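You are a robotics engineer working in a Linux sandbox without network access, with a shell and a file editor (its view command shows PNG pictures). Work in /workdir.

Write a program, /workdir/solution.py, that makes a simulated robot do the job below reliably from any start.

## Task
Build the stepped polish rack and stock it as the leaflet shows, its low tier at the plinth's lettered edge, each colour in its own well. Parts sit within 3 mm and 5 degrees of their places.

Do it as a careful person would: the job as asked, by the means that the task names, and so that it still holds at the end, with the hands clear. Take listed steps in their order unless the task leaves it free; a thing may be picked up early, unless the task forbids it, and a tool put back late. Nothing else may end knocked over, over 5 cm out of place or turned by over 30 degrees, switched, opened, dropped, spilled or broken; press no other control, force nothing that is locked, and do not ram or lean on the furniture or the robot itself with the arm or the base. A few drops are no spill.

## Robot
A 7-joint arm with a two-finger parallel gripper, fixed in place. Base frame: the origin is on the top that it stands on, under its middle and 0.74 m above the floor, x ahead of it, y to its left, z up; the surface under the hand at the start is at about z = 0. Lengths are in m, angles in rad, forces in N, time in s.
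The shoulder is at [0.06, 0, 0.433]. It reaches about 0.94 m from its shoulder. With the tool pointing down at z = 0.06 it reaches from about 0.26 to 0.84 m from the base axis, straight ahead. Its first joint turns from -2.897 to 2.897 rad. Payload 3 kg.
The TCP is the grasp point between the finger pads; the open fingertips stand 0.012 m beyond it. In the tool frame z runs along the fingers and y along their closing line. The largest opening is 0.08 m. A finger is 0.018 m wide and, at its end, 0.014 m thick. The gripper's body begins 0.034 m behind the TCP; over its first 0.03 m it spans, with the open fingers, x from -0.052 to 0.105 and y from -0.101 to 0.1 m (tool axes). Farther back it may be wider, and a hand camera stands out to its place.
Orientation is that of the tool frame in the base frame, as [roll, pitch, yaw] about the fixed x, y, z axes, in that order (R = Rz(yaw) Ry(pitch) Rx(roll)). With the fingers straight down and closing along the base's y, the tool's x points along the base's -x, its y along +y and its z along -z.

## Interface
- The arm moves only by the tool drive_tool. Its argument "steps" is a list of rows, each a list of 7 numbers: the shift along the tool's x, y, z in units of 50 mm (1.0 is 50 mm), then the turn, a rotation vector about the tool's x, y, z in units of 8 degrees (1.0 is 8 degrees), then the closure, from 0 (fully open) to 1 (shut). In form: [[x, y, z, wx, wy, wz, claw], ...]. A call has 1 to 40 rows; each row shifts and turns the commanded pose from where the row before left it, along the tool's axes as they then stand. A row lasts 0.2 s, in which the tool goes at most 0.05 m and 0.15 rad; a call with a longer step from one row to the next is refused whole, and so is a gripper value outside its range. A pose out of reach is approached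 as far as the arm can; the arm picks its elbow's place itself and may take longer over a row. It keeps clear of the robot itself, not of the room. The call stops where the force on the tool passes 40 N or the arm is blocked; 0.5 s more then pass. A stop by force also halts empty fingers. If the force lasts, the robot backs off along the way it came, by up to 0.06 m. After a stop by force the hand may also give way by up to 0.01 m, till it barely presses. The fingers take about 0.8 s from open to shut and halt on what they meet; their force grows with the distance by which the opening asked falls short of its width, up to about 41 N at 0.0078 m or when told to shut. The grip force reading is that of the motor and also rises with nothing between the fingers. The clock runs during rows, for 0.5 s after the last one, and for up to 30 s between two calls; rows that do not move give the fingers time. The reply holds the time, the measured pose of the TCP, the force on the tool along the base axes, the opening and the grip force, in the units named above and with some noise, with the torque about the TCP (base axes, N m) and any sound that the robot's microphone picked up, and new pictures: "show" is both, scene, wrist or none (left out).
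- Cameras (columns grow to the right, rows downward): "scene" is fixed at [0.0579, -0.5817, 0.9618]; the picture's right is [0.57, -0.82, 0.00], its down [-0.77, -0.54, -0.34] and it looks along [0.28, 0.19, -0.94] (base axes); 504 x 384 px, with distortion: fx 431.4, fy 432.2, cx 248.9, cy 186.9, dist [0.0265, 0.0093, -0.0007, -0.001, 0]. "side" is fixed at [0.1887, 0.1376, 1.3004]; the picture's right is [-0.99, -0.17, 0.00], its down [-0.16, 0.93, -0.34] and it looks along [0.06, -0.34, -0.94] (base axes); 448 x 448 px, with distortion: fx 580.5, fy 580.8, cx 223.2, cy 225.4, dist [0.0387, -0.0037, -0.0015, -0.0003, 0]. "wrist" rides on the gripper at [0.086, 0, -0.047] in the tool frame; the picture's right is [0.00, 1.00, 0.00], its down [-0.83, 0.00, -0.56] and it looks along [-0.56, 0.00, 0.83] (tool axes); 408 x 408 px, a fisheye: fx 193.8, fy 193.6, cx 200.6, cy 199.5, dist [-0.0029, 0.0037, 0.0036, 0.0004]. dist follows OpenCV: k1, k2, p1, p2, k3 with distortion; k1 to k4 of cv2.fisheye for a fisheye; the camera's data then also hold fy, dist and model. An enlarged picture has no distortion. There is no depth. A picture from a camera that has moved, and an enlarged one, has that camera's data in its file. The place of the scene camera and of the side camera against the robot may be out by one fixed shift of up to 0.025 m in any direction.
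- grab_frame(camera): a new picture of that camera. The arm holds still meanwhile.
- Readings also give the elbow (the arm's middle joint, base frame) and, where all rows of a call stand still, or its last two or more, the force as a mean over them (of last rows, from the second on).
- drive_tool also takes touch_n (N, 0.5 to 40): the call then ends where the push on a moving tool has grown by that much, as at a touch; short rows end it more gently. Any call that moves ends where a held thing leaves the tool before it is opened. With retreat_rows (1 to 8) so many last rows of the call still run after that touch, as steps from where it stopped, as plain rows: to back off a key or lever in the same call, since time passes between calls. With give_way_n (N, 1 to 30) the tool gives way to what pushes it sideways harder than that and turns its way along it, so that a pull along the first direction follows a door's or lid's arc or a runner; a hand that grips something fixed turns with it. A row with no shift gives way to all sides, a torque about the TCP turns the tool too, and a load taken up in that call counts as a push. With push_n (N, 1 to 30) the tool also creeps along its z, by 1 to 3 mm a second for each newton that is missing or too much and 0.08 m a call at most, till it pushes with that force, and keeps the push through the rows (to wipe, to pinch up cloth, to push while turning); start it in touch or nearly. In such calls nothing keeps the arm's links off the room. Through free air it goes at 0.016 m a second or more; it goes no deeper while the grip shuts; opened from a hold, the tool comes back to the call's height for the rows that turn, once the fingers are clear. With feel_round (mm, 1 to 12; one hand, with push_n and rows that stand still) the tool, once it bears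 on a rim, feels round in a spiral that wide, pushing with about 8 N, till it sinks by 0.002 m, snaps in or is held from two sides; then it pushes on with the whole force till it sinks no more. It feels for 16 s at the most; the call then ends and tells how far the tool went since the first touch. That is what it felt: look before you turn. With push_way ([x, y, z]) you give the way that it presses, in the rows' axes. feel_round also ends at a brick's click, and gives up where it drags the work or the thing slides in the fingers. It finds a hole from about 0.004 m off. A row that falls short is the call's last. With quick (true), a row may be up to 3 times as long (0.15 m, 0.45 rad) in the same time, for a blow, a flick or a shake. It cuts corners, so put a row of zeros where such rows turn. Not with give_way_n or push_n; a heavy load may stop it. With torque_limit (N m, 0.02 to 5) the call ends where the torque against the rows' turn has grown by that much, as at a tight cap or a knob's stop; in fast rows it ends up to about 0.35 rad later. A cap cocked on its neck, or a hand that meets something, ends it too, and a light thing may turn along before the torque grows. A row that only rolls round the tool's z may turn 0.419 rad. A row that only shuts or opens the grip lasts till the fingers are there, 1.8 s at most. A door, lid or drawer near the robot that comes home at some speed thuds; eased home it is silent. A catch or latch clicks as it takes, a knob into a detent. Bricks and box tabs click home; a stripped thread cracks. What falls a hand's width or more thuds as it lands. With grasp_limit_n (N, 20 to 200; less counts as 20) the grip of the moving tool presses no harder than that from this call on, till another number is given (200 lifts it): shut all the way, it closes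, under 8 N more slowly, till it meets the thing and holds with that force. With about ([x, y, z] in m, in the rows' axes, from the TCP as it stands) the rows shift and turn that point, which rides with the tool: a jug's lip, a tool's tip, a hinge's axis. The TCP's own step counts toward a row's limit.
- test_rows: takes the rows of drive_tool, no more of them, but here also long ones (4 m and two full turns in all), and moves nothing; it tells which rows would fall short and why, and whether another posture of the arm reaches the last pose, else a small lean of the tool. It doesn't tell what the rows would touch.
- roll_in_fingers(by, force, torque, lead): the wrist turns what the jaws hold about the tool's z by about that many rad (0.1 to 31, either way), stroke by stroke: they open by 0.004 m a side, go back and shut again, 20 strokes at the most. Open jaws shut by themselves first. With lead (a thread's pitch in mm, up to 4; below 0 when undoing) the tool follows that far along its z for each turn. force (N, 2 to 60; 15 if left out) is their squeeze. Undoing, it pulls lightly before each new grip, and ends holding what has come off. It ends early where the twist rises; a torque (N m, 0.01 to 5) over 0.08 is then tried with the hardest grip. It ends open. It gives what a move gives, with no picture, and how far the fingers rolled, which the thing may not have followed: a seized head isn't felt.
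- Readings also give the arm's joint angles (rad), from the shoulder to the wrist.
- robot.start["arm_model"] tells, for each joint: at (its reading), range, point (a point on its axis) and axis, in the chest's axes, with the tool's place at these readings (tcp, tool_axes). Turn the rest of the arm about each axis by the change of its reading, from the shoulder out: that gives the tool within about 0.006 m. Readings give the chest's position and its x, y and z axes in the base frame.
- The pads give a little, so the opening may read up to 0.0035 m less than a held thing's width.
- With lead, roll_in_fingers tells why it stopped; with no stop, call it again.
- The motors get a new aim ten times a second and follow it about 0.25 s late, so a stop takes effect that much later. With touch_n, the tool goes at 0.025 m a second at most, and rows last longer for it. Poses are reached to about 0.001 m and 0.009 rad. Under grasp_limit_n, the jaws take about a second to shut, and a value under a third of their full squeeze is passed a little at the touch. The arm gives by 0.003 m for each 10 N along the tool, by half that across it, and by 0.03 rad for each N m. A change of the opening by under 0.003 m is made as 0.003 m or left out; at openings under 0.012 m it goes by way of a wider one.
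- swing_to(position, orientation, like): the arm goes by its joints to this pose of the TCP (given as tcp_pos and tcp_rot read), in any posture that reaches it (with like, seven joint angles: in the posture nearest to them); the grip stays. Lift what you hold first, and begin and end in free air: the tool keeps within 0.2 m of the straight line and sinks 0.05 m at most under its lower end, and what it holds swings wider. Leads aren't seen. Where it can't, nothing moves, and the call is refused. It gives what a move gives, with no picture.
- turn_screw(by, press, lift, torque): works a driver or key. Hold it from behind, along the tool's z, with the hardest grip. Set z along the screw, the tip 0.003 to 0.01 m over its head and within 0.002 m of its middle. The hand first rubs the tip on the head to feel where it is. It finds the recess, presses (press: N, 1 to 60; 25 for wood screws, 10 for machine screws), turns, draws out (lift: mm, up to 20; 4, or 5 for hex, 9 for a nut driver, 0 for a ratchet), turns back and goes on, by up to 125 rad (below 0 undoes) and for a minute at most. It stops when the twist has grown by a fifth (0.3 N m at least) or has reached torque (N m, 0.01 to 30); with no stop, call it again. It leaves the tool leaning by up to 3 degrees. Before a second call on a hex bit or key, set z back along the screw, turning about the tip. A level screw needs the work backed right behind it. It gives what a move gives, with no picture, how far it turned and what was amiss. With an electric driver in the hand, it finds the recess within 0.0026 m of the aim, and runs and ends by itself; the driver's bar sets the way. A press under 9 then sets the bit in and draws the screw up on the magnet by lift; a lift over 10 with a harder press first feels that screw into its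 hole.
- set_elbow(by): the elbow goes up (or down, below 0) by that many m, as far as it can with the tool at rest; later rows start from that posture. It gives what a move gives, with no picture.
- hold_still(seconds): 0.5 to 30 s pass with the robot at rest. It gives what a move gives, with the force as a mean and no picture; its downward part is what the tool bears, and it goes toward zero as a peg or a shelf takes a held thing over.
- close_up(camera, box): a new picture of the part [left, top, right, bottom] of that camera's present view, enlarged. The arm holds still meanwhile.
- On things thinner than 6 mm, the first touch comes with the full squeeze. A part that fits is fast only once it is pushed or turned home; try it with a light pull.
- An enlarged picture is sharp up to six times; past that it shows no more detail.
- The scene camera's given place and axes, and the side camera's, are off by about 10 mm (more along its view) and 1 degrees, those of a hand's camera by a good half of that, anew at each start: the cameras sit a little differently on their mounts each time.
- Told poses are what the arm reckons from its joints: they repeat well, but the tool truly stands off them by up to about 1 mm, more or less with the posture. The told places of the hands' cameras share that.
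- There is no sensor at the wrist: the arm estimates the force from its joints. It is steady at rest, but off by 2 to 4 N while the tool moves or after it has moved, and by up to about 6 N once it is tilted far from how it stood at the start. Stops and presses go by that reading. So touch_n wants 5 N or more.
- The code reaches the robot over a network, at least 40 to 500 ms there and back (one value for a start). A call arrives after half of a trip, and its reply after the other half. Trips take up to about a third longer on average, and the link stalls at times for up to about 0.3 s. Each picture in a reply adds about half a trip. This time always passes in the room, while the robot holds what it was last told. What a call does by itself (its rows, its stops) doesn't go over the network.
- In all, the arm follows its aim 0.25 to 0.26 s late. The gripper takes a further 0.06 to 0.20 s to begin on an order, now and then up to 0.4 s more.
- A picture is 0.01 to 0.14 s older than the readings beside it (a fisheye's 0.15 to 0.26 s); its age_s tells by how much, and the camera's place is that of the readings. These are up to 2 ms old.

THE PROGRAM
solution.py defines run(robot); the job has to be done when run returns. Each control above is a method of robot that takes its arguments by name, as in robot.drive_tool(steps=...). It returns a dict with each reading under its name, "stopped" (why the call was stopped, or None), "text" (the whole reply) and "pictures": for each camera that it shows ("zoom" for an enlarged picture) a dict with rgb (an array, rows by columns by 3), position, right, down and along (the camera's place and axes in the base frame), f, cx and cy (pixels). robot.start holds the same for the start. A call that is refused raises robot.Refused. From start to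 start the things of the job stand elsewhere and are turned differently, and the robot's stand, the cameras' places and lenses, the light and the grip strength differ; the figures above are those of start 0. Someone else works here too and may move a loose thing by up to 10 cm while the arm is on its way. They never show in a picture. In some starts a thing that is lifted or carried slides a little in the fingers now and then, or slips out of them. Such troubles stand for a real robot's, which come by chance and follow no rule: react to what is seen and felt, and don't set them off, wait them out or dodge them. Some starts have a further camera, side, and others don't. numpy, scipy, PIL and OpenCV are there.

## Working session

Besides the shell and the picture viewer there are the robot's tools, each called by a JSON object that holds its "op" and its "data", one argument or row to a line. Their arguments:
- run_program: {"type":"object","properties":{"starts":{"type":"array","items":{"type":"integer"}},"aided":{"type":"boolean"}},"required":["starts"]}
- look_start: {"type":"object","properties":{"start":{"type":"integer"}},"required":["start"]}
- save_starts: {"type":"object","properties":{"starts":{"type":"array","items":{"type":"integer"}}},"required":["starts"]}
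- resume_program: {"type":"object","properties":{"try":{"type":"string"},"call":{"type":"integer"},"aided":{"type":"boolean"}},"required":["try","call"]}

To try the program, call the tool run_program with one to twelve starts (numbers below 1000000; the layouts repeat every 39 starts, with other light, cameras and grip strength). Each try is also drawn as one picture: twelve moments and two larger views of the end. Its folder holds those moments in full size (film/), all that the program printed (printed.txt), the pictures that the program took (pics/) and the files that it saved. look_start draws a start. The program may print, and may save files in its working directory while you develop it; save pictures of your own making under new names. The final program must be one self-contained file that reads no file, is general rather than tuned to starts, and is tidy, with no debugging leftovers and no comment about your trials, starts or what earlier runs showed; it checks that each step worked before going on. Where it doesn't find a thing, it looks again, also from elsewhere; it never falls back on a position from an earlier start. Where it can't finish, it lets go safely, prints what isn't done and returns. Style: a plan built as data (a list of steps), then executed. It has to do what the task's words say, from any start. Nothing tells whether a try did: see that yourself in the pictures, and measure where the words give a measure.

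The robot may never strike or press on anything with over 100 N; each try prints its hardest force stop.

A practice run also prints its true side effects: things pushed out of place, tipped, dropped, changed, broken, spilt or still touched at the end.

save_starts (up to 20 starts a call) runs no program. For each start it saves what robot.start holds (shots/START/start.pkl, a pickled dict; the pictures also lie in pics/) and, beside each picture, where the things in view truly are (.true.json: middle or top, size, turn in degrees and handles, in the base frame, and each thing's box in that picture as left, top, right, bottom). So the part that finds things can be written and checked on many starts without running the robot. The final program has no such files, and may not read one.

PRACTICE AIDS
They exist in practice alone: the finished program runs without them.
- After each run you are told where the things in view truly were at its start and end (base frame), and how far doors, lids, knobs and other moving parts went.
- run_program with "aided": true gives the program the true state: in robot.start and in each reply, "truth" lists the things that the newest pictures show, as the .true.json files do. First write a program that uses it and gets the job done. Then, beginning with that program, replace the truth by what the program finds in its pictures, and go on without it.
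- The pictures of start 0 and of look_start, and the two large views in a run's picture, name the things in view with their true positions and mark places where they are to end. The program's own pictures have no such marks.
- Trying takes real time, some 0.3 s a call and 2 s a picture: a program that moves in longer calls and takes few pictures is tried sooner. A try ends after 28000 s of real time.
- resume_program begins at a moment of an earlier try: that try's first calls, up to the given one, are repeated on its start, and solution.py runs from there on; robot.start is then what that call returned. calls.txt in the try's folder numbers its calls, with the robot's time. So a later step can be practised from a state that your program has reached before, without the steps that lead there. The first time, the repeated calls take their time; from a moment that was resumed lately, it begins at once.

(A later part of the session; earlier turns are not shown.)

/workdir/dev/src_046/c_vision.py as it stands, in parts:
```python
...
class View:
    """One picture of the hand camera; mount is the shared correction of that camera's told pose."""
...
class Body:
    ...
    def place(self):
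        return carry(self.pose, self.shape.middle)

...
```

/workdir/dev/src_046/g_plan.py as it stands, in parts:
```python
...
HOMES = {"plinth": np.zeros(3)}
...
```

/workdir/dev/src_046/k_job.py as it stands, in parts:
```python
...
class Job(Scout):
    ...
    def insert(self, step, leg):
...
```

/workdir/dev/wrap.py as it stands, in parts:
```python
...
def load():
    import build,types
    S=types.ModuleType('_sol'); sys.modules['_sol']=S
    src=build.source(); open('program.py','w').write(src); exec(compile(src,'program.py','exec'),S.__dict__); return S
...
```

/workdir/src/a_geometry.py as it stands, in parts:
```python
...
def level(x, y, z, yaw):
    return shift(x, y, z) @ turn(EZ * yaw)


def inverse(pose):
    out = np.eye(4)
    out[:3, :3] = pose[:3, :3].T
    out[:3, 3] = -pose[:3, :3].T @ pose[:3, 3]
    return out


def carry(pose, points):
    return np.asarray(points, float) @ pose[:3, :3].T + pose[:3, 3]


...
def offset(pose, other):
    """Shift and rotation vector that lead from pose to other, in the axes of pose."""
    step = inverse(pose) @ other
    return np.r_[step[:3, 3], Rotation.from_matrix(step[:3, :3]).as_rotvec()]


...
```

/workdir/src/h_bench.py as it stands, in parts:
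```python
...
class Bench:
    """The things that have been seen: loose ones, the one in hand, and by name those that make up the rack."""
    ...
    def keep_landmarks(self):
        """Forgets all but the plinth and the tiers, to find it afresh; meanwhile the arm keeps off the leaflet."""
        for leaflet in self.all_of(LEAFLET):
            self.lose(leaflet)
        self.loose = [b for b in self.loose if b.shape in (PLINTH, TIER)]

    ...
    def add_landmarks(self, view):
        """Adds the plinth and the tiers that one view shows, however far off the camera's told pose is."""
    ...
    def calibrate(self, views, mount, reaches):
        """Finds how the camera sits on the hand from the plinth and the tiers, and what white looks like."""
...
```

View /workdir/dev/ends_047.png

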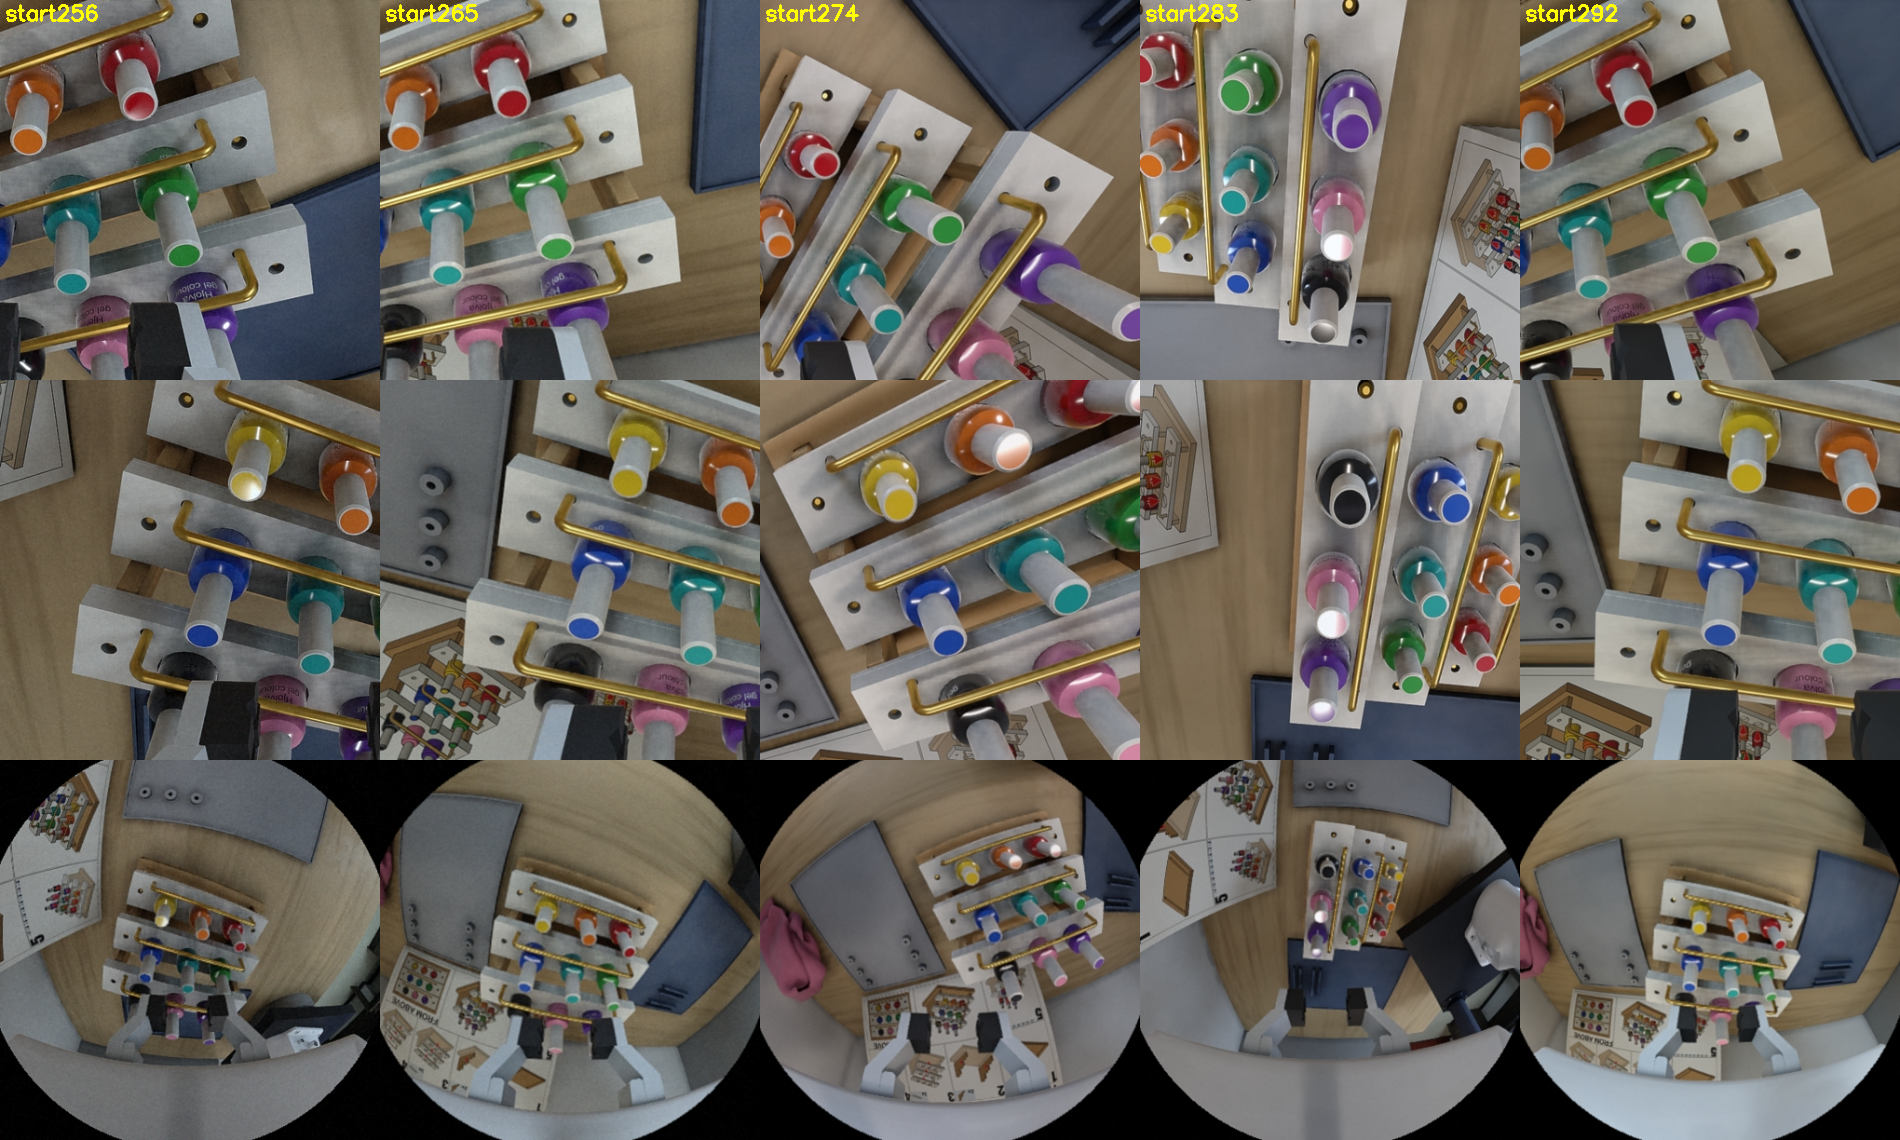

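View /workdir/runs/047_start283/film.png

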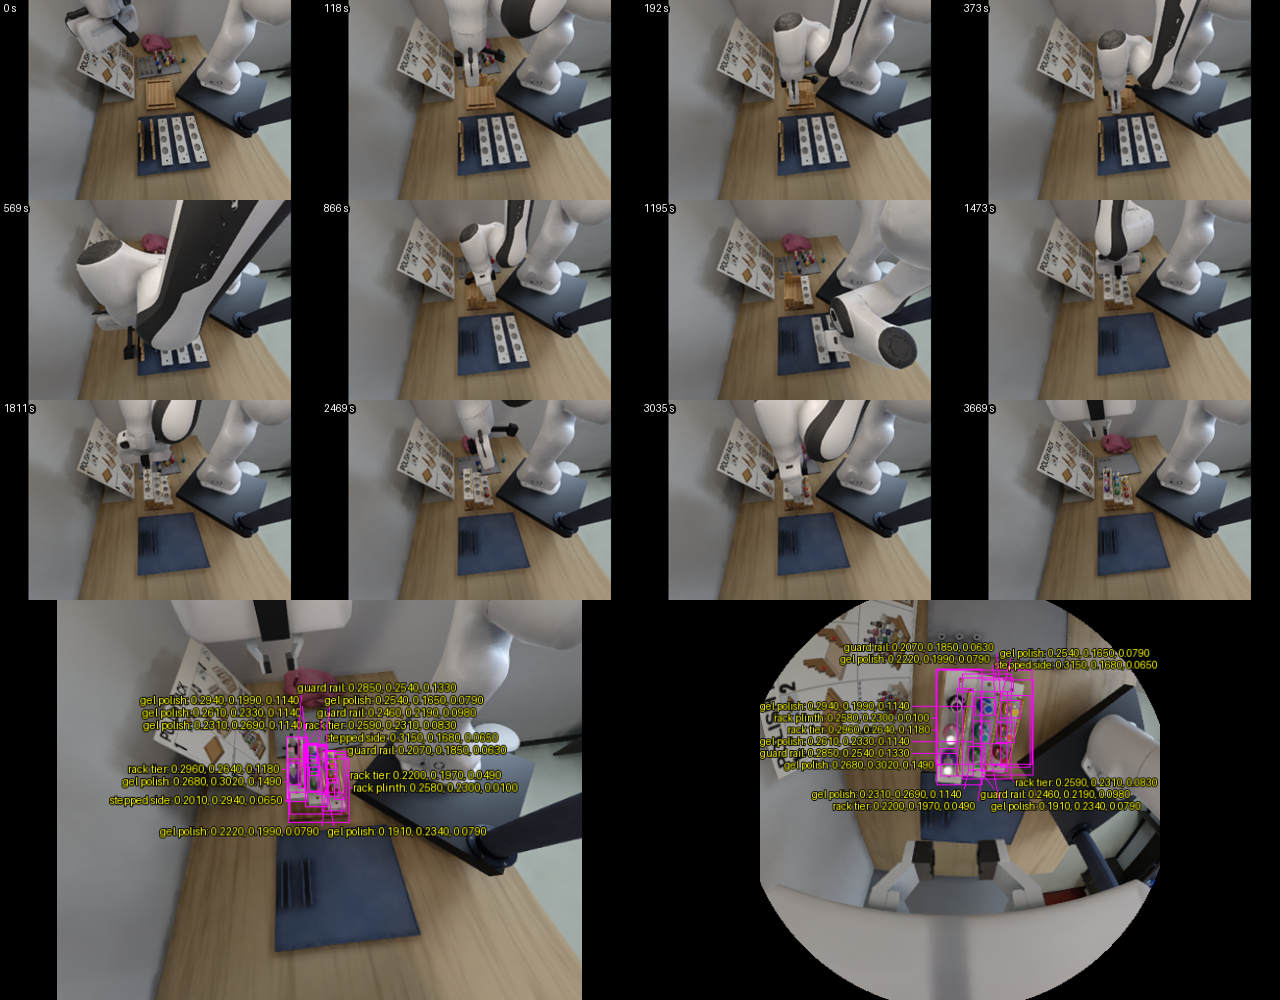

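```bash
cd /workdir && cat > dev/m283.py <<'E'
import glob,json,cv2,numpy as np
d='/workdir/runs/047_start283'
calls=[l.split() for l in open(d+'/calls.txt')]
print(calls[600],len(calls))
w=sorted(glob.glob(d+'/pics/*_wrist.png'),key=lambda p:int(p.split('/')[-1].split('_')[0]))
g=[c for c in calls if c[3]=='grab_frame']
print(len(w),len(g)); print(open(w[5].replace('.png','.json')).read()[:700])
sel=[(p,c) for p,c in zip(w,g) if 700<float(c[1])<1200]
for p,c in sel:
    j=json.load(open(p.replace('.png','.json'))); print(p.split('/')[-1],c[0],c[1],np.round(np.array(j['position'])*1000))
E
python3 dev/m283.py | cut -c1-200 | head -90
```

```text
['601', '815.6', 's', 'close_up'] 3221
412 411
{"position": [0.1352, 0.1239, 0.1591], "right": [-0.0003, 1.0, -0.003], "down": [0.9696, 0.001, 0.2444], "along": [0.2444, -0.0028, -0.9696], "f": 193.8, "cx": 200.6, "cy": 199.5, "fy": 193.6, "dist":
536_wrist.png 510 705.5 [193. 197. 212.]
550_wrist.png 517 715.7 [243. 142. 177.]
557_wrist.png 524 723.9 [242. 143. 177.]
564_wrist.png 531 732.0 [243. 142. 176.]
571_wrist.png 538 740.3 [243. 142. 176.]
579_wrist.png 545 750.1 [242. 143. 176.]
586_wrist.png 552 758.2 [243. 142. 177.]
593_wrist.png 559 766.5 [243. 143. 177.]
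600_wrist.png 566 774.5 [242. 144. 177.]
607_wrist.png 572 781.0 [243. 143. 176.]
614_wrist.png 580 787.4 [259. 117. 130.]
622_wrist.png 586 798.1 [258. 117. 182.]
628_wrist.png 600 815.4 [139. 484. 133.]
642_wrist.png 604 817.5 [277. 260. 170.]
646_wrist.png 610 821.4 [277. 260. 170.]
653_wrist.png 618 828.6 [280. 251. 156.]
661_wrist.png 624 832.7 [279. 252. 166.]
667_wrist.png 634 844.3 [280. 251. 155.]
677_wrist.png 640 849.2 [307. 281. 178.]
683_wrist.png 650 858.1 [288. 258. 129.]
693_wrist.png 656 863.1 [308. 281. 177.]
699_wrist.png 666 871.8 [288. 258. 128.]
710_wrist.png 672 876.9 [307. 281. 176.]
716_wrist.png 683 890.1 [289. 258. 126.]
727_wrist.png 693 901.3 [149. 495.  86.]
737_wrist.png 705 921.0 [144. 489. 120.]
750_wrist.png 710 926.6 [327. 308. 225.]
755_wrist.png 716 933.4 [329. 310. 224.]
761_wrist.png 726 943.7 [286. 255. 145.]
771_wrist.png 732 952.5 [329. 309. 224.]
777_wrist.png 744 970.4 [285. 255. 145.]
791_wrist.png 754 990.3 [-10. 347.  69.]
801_wrist.png 769 1009.0 [  3. 359. 133.]
818_wrist.png 773 1011.2 [276. 262. 177.]
822_wrist.png 779 1015.3 [276. 262. 177.]
828_wrist.png 788 1023.8 [280. 252. 156.]
838_wrist.png 795 1032.3 [288. 278. 183.]
845_wrist.png 806 1053.1 [  0. 356. 116.]
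856_wrist.png 818 1076.0 [126. 473. 146.]
869_wrist.png 824 1084.2 [184. 175. 250.]
875_wrist.png 833 1093.5 [152. 136. 170.]
884_wrist.png 842 1102.3 [153. 136. 170.]
893_wrist.png 851 1111.6 [153. 137. 170.]
902_wrist.png 860 1120.5 [153. 136. 170.]
911_wrist.png 869 1129.9 [152. 136. 170.]
920_wrist.png 878 1139.0 [154. 137. 171.]
930_wrist.png 887 1148.2 [153. 136. 170.]
939_wrist.png 896 1157.1 [153. 136. 171.]
948_wrist.png 904 1165.2 [153. 136. 170.]
956_wrist.png 913 1176.2 [151. 135. 118.]
965_wrist.png 918 1185.3 [164. 146. 171.]
```

```bash
cd /workdir && cat > dev/meas.py <<'E'
import numpy as np,sys
sys.path.insert(0,'/workdir'); import solution as S
E={
211:((.316,-.379,-86),'s .31 -.295 .065 -86;s .323 -.464 .065 -86;t .366 -.376 .118 -86;r .301 -.381 .098 -86;b .268 -.337 .079;b .272 -.384 .079;b .275 -.43 .079;t .317 -.379 .084 -85;r .252 -.385 .063 -85;b .318 -.332 .114;b .322 -.38 .114;b .325 -.426 .114;t .267 -.384 .049 -85;r .35 -.378 .133 -86;b .366 -.33 .149'),
220:((.335,-.369,-83),'s .324 -.285 .065 -83;s .346 -.453 .065 -83;t .385 -.363 .118 -83;r .319 -.371 .098 -83;b .285 -.329 .079;b .29 -.375 .079;b .296 -.422 .079;t .335 -.369 .084 -83;r .27 -.377 .063 97;b .333 -.323 .114;b .338 -.37 .114;b .345 -.416 .114;t .286 -.375 .049 -83;r .369 -.364 .133 -83;b .383 -.316 .149'),
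229:((.322,-.253,-91),'s .324 -.168 .065 -91;s .321 -.338 .065 -91;t .373 -.254 .118 -91;r .257 -.252 .063 89;b .277 -.205 .079;b .276 -.252 .079;b .276 -.299 .079;t .322 -.253 .084 -91;r .306 -.253 .098 -91;b .326 -.207 .114;b .326 -.254 .114;b .325 -.3 .114;t .272 -.252 .049 -91;r .357 -.254 .133 -91;b .378 -.207 .149'),
238:((.326,-.209,76),'s .305 -.292 .065 76;s .347 -.127 .065 76;t .278 -.197 .118 76;r .342 -.213 .098 -105;b .36 -.267 .079;b .372 -.222 .079;b .383 -.176 .079;t .375 -.222 .049 76;r .39 -.226 .063 -105;b .309 -.253 .114;b .322 -.208 .114;b .335 -.162 .114;t .326 -.209 .084 75;r .293 -.201 .133 -104;b .263 -.241 .149'),
247:((.306,-.321,-85),'s .299 -.236 .065 -85;s .313 -.406 .065 -85;t .355 -.318 .118 -85;r .289 -.323 .098 -85;b .255 -.279 .079;b .259 -.325 .079;b .263 -.372 .079;t .305 -.322 .084 -85;r .24 -.326 .063 95;b .305 -.275 .114;b .309 -.321 .114;b .312 -.369 .114;t .256 -.325 .049 -85;r .34 -.319 .133 -85;b .355 -.271 .149'),
256:((.354,-.26,-10),'s .27 -.245 .065 -10;s .438 -.274 .065 -10;t .363 -.21 .118 -10;r .351 -.275 .098 -9;b .3 -.297 .079;b .347 -.305 .079;b .393 -.313 .079;t .354 -.259 .084 -10;r .36 -.225 .133 -10;b .309 -.247 .114;b .355 -.255 .114;b .401 -.263 .114;t .346 -.309 .049 -10;r .343 -.324 .063 -10;b .318 -.198 .149'),
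265:((.327,-.293,-89),'s .326 -.208 .065 -89;s .329 -.378 .065 -89;t .378 -.293 .118 -89;r .262 -.295 .063 91;b .28 -.248 .079;b .281 -.295 .079;b .282 -.342 .079;t .327 -.294 .084 -89;r .311 -.295 .098 -89;b .33 -.247 .114;b .33 -.293 .114;b .331 -.341 .114;t .277 -.294 .049 -89;r .362 -.294 .133 -89;b .38 -.246 .149'),
274:((.333,-.122,-86),'s .34 -.207 .065 -86;s .328 -.038 .065 -86;t .384 -.119 .118 -86;r .269 -.127 .063 94;b .285 -.078 .079;b .288 -.126 .079;b .292 -.172 .079;t .334 -.123 .084 -86;r .318 -.125 .098 -86;b .334 -.076 .114;b .337 -.123 .114;b .34 -.17 .114;t .284 -.126 .049 -86;r .368 -.12 .133 -86;b .384 -.071 .149'),
283:((.258,.23,-48),'s .201 .294 .065 -48;s .315 .168 .065 -48;t .259 .231 .083 -48;r .246 .219 .098 -48;b .191 .234 .079;b .222 .199 .079;b .254 .165 .079;t .296 .264 .118 -48;r .207 .185 .063 132;b .231 .269 .114;b .261 .233 .114;b .294 .199 .114;t .22 .197 .049 -48;r .285 .254 .133 132;b .268 .302 .149'),
292:((.317,-.313,-102),'s .336 -.23 .065 -102;s .3 -.396 .065 -102;t .366 -.324 .118 -102;r .303 -.31 .098 -102;b .282 -.259 .079;b .273 -.305 .079;b .263 -.351 .079;t .318 -.313 .084 -102;r .253 -.3 .063 78;b .332 -.268 .114;b .322 -.315 .114;b .312 -.36 .114;t .269 -.304 .049 -102;r .35 -.32 .133 -102;b .379 -.28 .149')}
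K={'s':S.SIDES,'t':S.TIERS,'r':S.RAILS,'b':S.BOTTLES}
for n,(p,txt) in E.items():
    P=S.inverse(S.level(p[0],p[1],0,p[2]*S.DEG)); worst={};ang=0
    for it in txt.split(';'):
        k,*v=it.split(); v=list(map(float,v)); q=S.carry(P,np.array(v[:3]))
        e=min(np.linalg.norm((q-S.HOMES[s.name])[:2]) for s in S.PLAN if s.kind is K[k])
        worst[k]=max(worst.get(k,0),round(e*1000,1))
        if len(v)>3: ang=max(ang,abs((v[3]-p[2]+90)%180-90))
    print(n,{k:float(v) for k,v in worst.items()},ang)
E
python3 dev/meas.py
```

```text
211 {'s': 1.1, 't': 1.7, 'r': 2.3, 'b': 2.6} 1.0
220 {'s': 0.7, 't': 0.6, 'r': 0.9, 'b': 1.8} 0
229 {'s': 0.5, 't': 1.0, 'r': 1.1, 'b': 1.2} 0
238 {'s': 0.7, 't': 1.0, 'r': 1.0, 'b': 2.3} 1.0
247 {'s': 0.5, 't': 1.6, 'r': 1.2, 'b': 2.6} 0
256 {'s': 0.8, 't': 1.0, 'r': 1.5, 'b': 1.2} 1.0
265 {'s': 0.5, 't': 1.3, 'r': 1.9, 'b': 1.4} 0
274 {'s': 1.2, 't': 1.4, 'r': 2.1, 'b': 1.6} 0
283 {'s': 1.2, 't': 1.4, 'r': 2.1, 'b': 2.0} 0
292 {'s': 1.3, 't': 1.7, 'r': 1.7, 'b': 1.9} 0
```

```bash
cd /workdir && python3 - <<'E'
import cv2,numpy as np,glob
d='runs/047_start283/pics/'
ns=[550,607,614,628,642,653,667,683,716,761,818,828,838,875,956]
im=[]
for n in ns:
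    a=cv2.imread(d+'%03d_wrist.png'%n); cv2.putText(a,str(n),(5,20),0,.7,(0,255,255),2); im.append(a)
cv2.imwrite('dev/m283.png',np.vstack([np.hstack(im[i:i+5]) for i in range(0,15,5)]))
E
sed -n 596,690p runs/047_start283/calls.txt | awk '{printf "%s:%s:%s ",$1,$2,substr($4,1,5)}'
```

```text
596:810.4:swing 597:812.5:swing 598:814.0:swing 599:815.2:hold_ 600:815.4:grab_ 601:815.6:close 602:815.9:close 603:817.3:hold_ 604:817.5:grab_ 605:817.7:close 606:818.0:close 607:819.1:swing 608:820.0:drive 609:821.2:hold_ 610:821.4:grab_ 611:821.6:close 612:821.9:close 613:822.1:close 614:822.4:close 615:824.8:drive 616:827.2:drive 617:828.4:hold_ 618:828.6:grab_ 619:828.8:close 620:829.1:close 621:830.5:swing 622:831.4:drive 623:832.6:hold_ 624:832.7:grab_ 625:833.0:close 626:833.3:close 627:833.5:close 628:833.8:close 629:838.4:drive 630:840.3:drive 631:841.5:drive 632:842.9:swing 633:844.1:hold_ 634:844.3:grab_ 635:844.5:close 636:844.8:close 637:846.0:swing 638:847.9:drive 639:849.0:hold_ 640:849.2:grab_ 641:849.5:close 642:849.7:close 643:850.0:close 644:850.2:close 645:852.5:drive 646:854.4:drive 647:855.5:drive 648:856.8:swing 649:858.0:hold_ 650:858.1:grab_ 651:858.4:close 652:858.6:close 653:859.9:swing 654:861.7:drive 655:862.9:hold_ 656:863.1:grab_ 657:863.3:close 658:863.6:close 659:863.9:close 660:864.1:close 661:866.2:drive 662:868.1:drive 663:869.3:drive 664:870.5:swing 665:871.6:hold_ 666:871.8:grab_ 667:872.1:close 668:872.3:close 669:873.5:swing 670:875.4:drive 671:876.6:hold_ 672:876.9:grab_ 673:877.1:close 674:877.4:close 675:877.7:close 676:877.9:close 677:880.5:drive 678:882.3:drive 679:884.4:drive 680:886.7:swing 681:888.8:drive 682:889.9:hold_ 683:890.1:grab_ 684:890.4:close 685:890.6:close 686:892.5:drive 687:894.9:drive 688:896.1:drive 689:897.6:drive 690:898.7:drive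 
```

View /workdir/dev/m283.png

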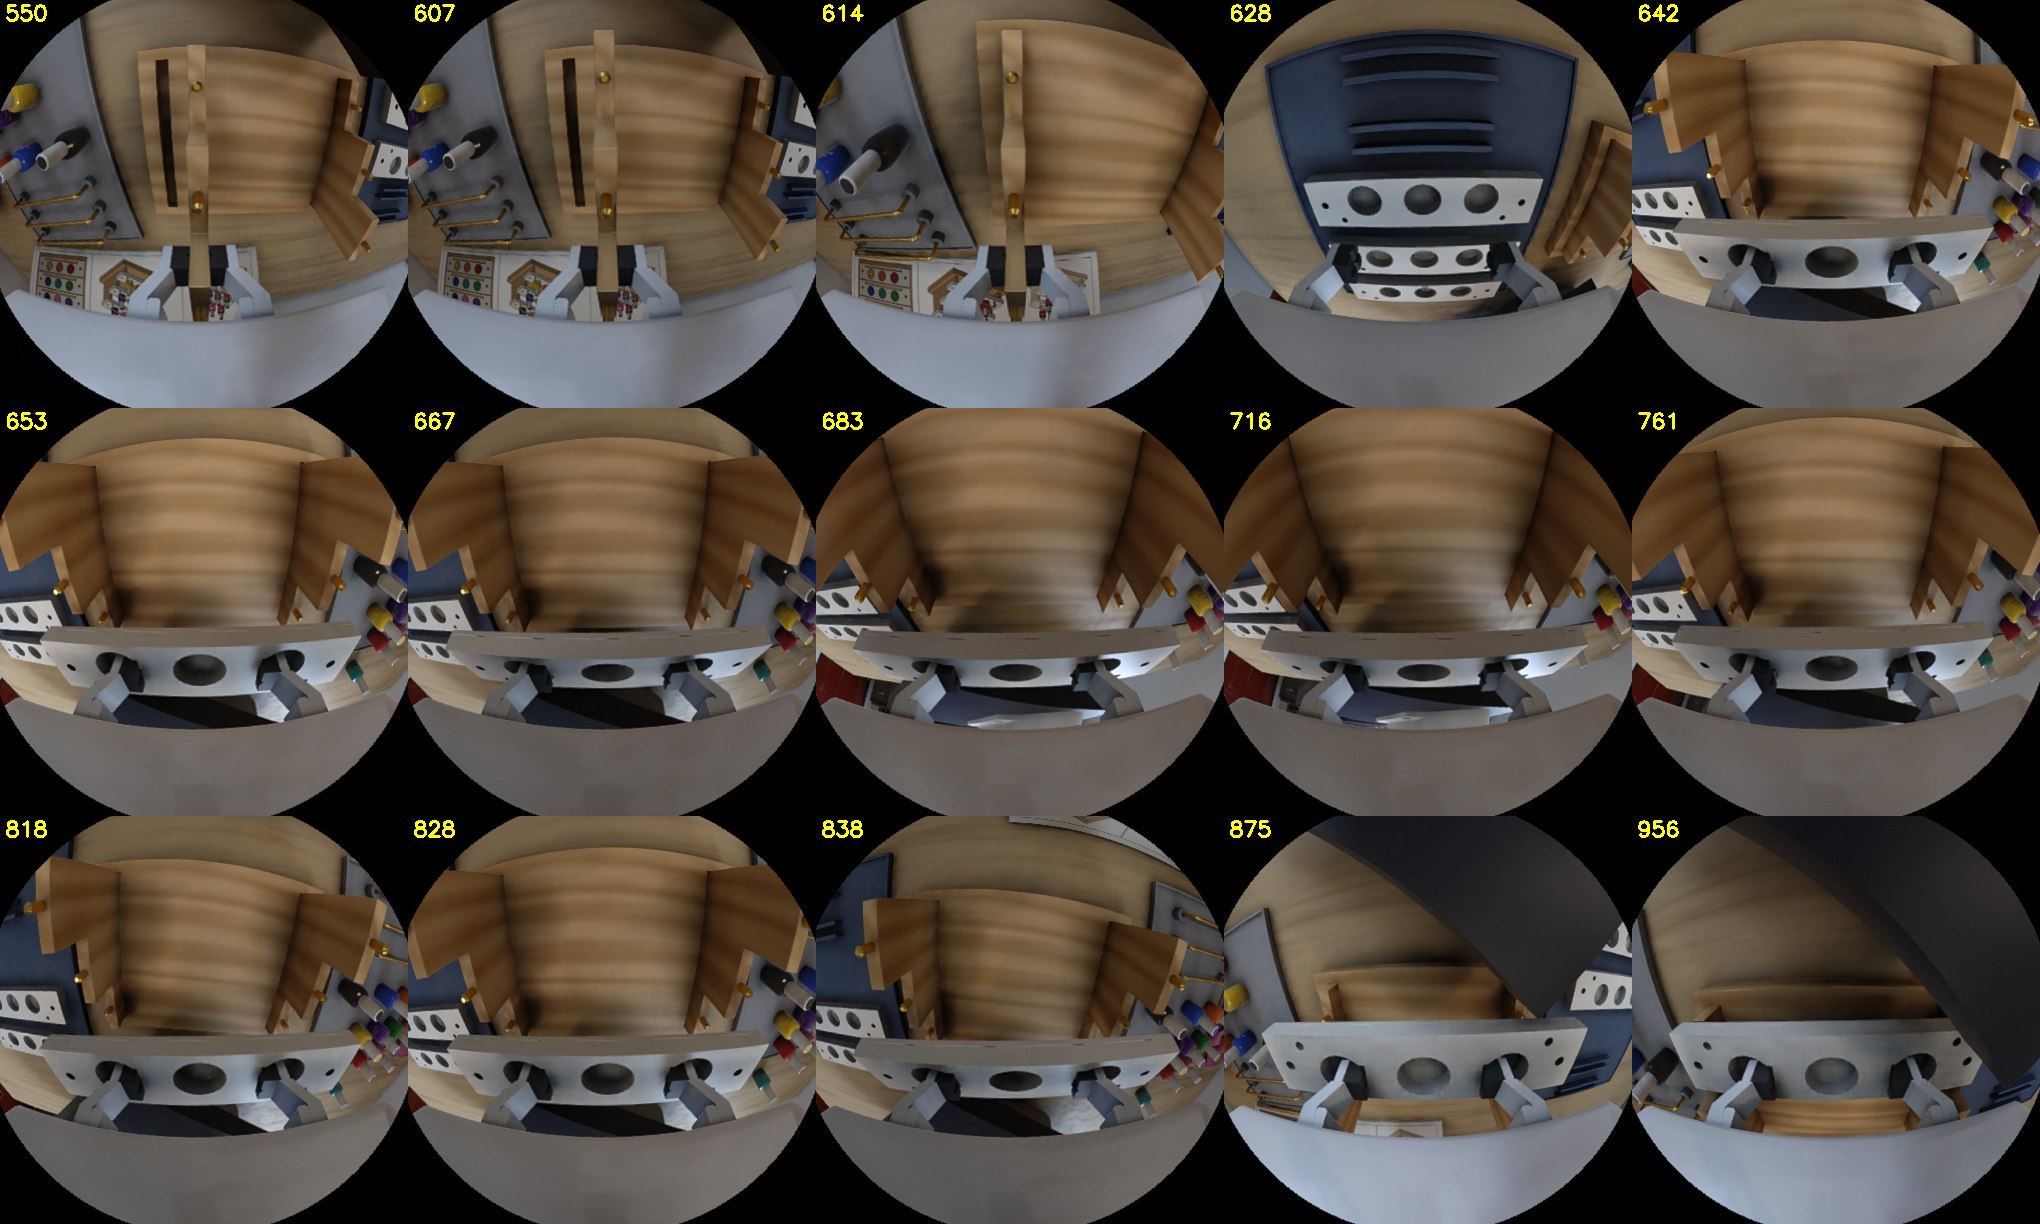

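```bash
cd /workdir && cat > dev/cal283.py <<'E'
import sys,glob,json,cv2,numpy as np
sys.path.insert(0,'/workdir'); import solution as S
np.set_printoptions(precision=1,suppress=True,linewidth=200)
d=sys.argv[1]
ps=sorted([p for p in glob.glob(d+'/pics/*.png') if 'wrist' in p or 'zoom' in p],key=lambda p:int(p.split('/')[-1].split('_')[0]))[1:14]
mount=S.Body(None,np.eye(4)); b=S.Bench(); views=[]
for p in ps:
    j=json.load(open(p[:-4]+'.json')); j['rgb']=cv2.imread(p)[...,::-1].copy()
    v=S.View(j,0.08,mount); print(p.split('/')[-1],np.array(j['position'])*1000,end=' ')
    if 'wrist' in p and j['position'][2]>0.3 and len(views)<5:
        views.append(v); b.keep_landmarks(); b.add_landmarks(v); b.calibrate(views,mount,(12,12,8,6,4,3,2,1.5,1))
    elif j['position'][2]>0.14 and len(views)<9:
        views.append(v)
        if 'zoom' in p: b.calibrate(views,mount,(6,4,3,2,1.5,1,.7))
    else: break
    print('mount',S.offset(np.eye(4),mount.pose)*1000,[(x.shape.name,(x.place*1000).round(1).tolist(),round(x.support,2)) for x in b.loose if x.shape is S.PLINTH],[round(x.place[2]*1000,1) for x in b.loose if x.shape is S.TIER],flush=True)
E
OMP_NUM_THREADS=1 timeout 150 python3 dev/cal283.py runs/047_start283 | cut -c1-260
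```

```text
003_wrist.png [322.2   0.2 393. ] mount [ -0.5   1.6 -13.2  -0.9   0.5   0.6] [('plinth', [234.1, 217.7, 9.5], np.float64(0.98))] []
007_wrist.png [224.  204.8 393.1] mount [  5.7  11.4 -10.3  -1.   -0.9   4.5] [('plinth', [245.4, 223.9, 9.4], np.float64(0.99))] [np.float64(17.4), np.float64(17.0), np.float64(17.5)]
011_wrist.png [ 43.8 311.4 392.4] mount [  5.4  12.1 -10.1   0.7  -1.7   6.3] [('plinth', [245.8, 223.8, 9.4], np.float64(0.99))] [np.float64(16.7), np.float64(16.7), np.float64(16.9)]
015_wrist.png [378.5 343.6 167.9] mount [  5.4  12.1 -10.1   0.7  -1.7   6.3] [('plinth', [245.8, 223.8, 9.4], np.float64(0.99))] [np.float64(16.7), np.float64(16.7), np.float64(16.9)]
016_zoom.png [378.5 343.6 167.9] mount [  2.4  11.3 -10.2   0.3  -4.6  16.4] [('plinth', [247.8, 221.1, 9.4], np.float64(0.99))] [np.float64(16.3), np.float64(16.4), np.float64(16.5)]
020_wrist.png [135.2 123.9 159.1] mount [  2.4  11.3 -10.2   0.3  -4.6  16.4] [('plinth', [247.8, 221.1, 9.4], np.float64(0.99))] [np.float64(16.3), np.float64(16.4), np.float64(16.5)]
021_zoom.png [135.2 123.9 159.1] mount [  1.9  10.8 -10.4  -1.5  -3.8  17. ] [('plinth', [248.1, 221.6, 9.5], np.float64(0.96))] [np.float64(16.2), np.float64(16.4), np.float64(16.5)]
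029_wrist.png [ 72.9 498.1 201.1] mount [  1.9  10.8 -10.4  -1.5  -3.8  17. ] [('plinth', [248.1, 221.6, 9.5], np.float64(0.96))] [np.float64(16.2), np.float64(16.4), np.float64(16.5)]
030_zoom.png [ 73.  498.1 201. ] mount [  1.7  11.  -10.3  -1.2  -3.2  17. ] [('plinth', [248.0, 221.7, 9.4], np.float64(0.93))] [np.float64(16.1), np.float64(16.2), np.float64(16.4)]
031_zoom.png [ 72.9 498.1 201. ] 
```

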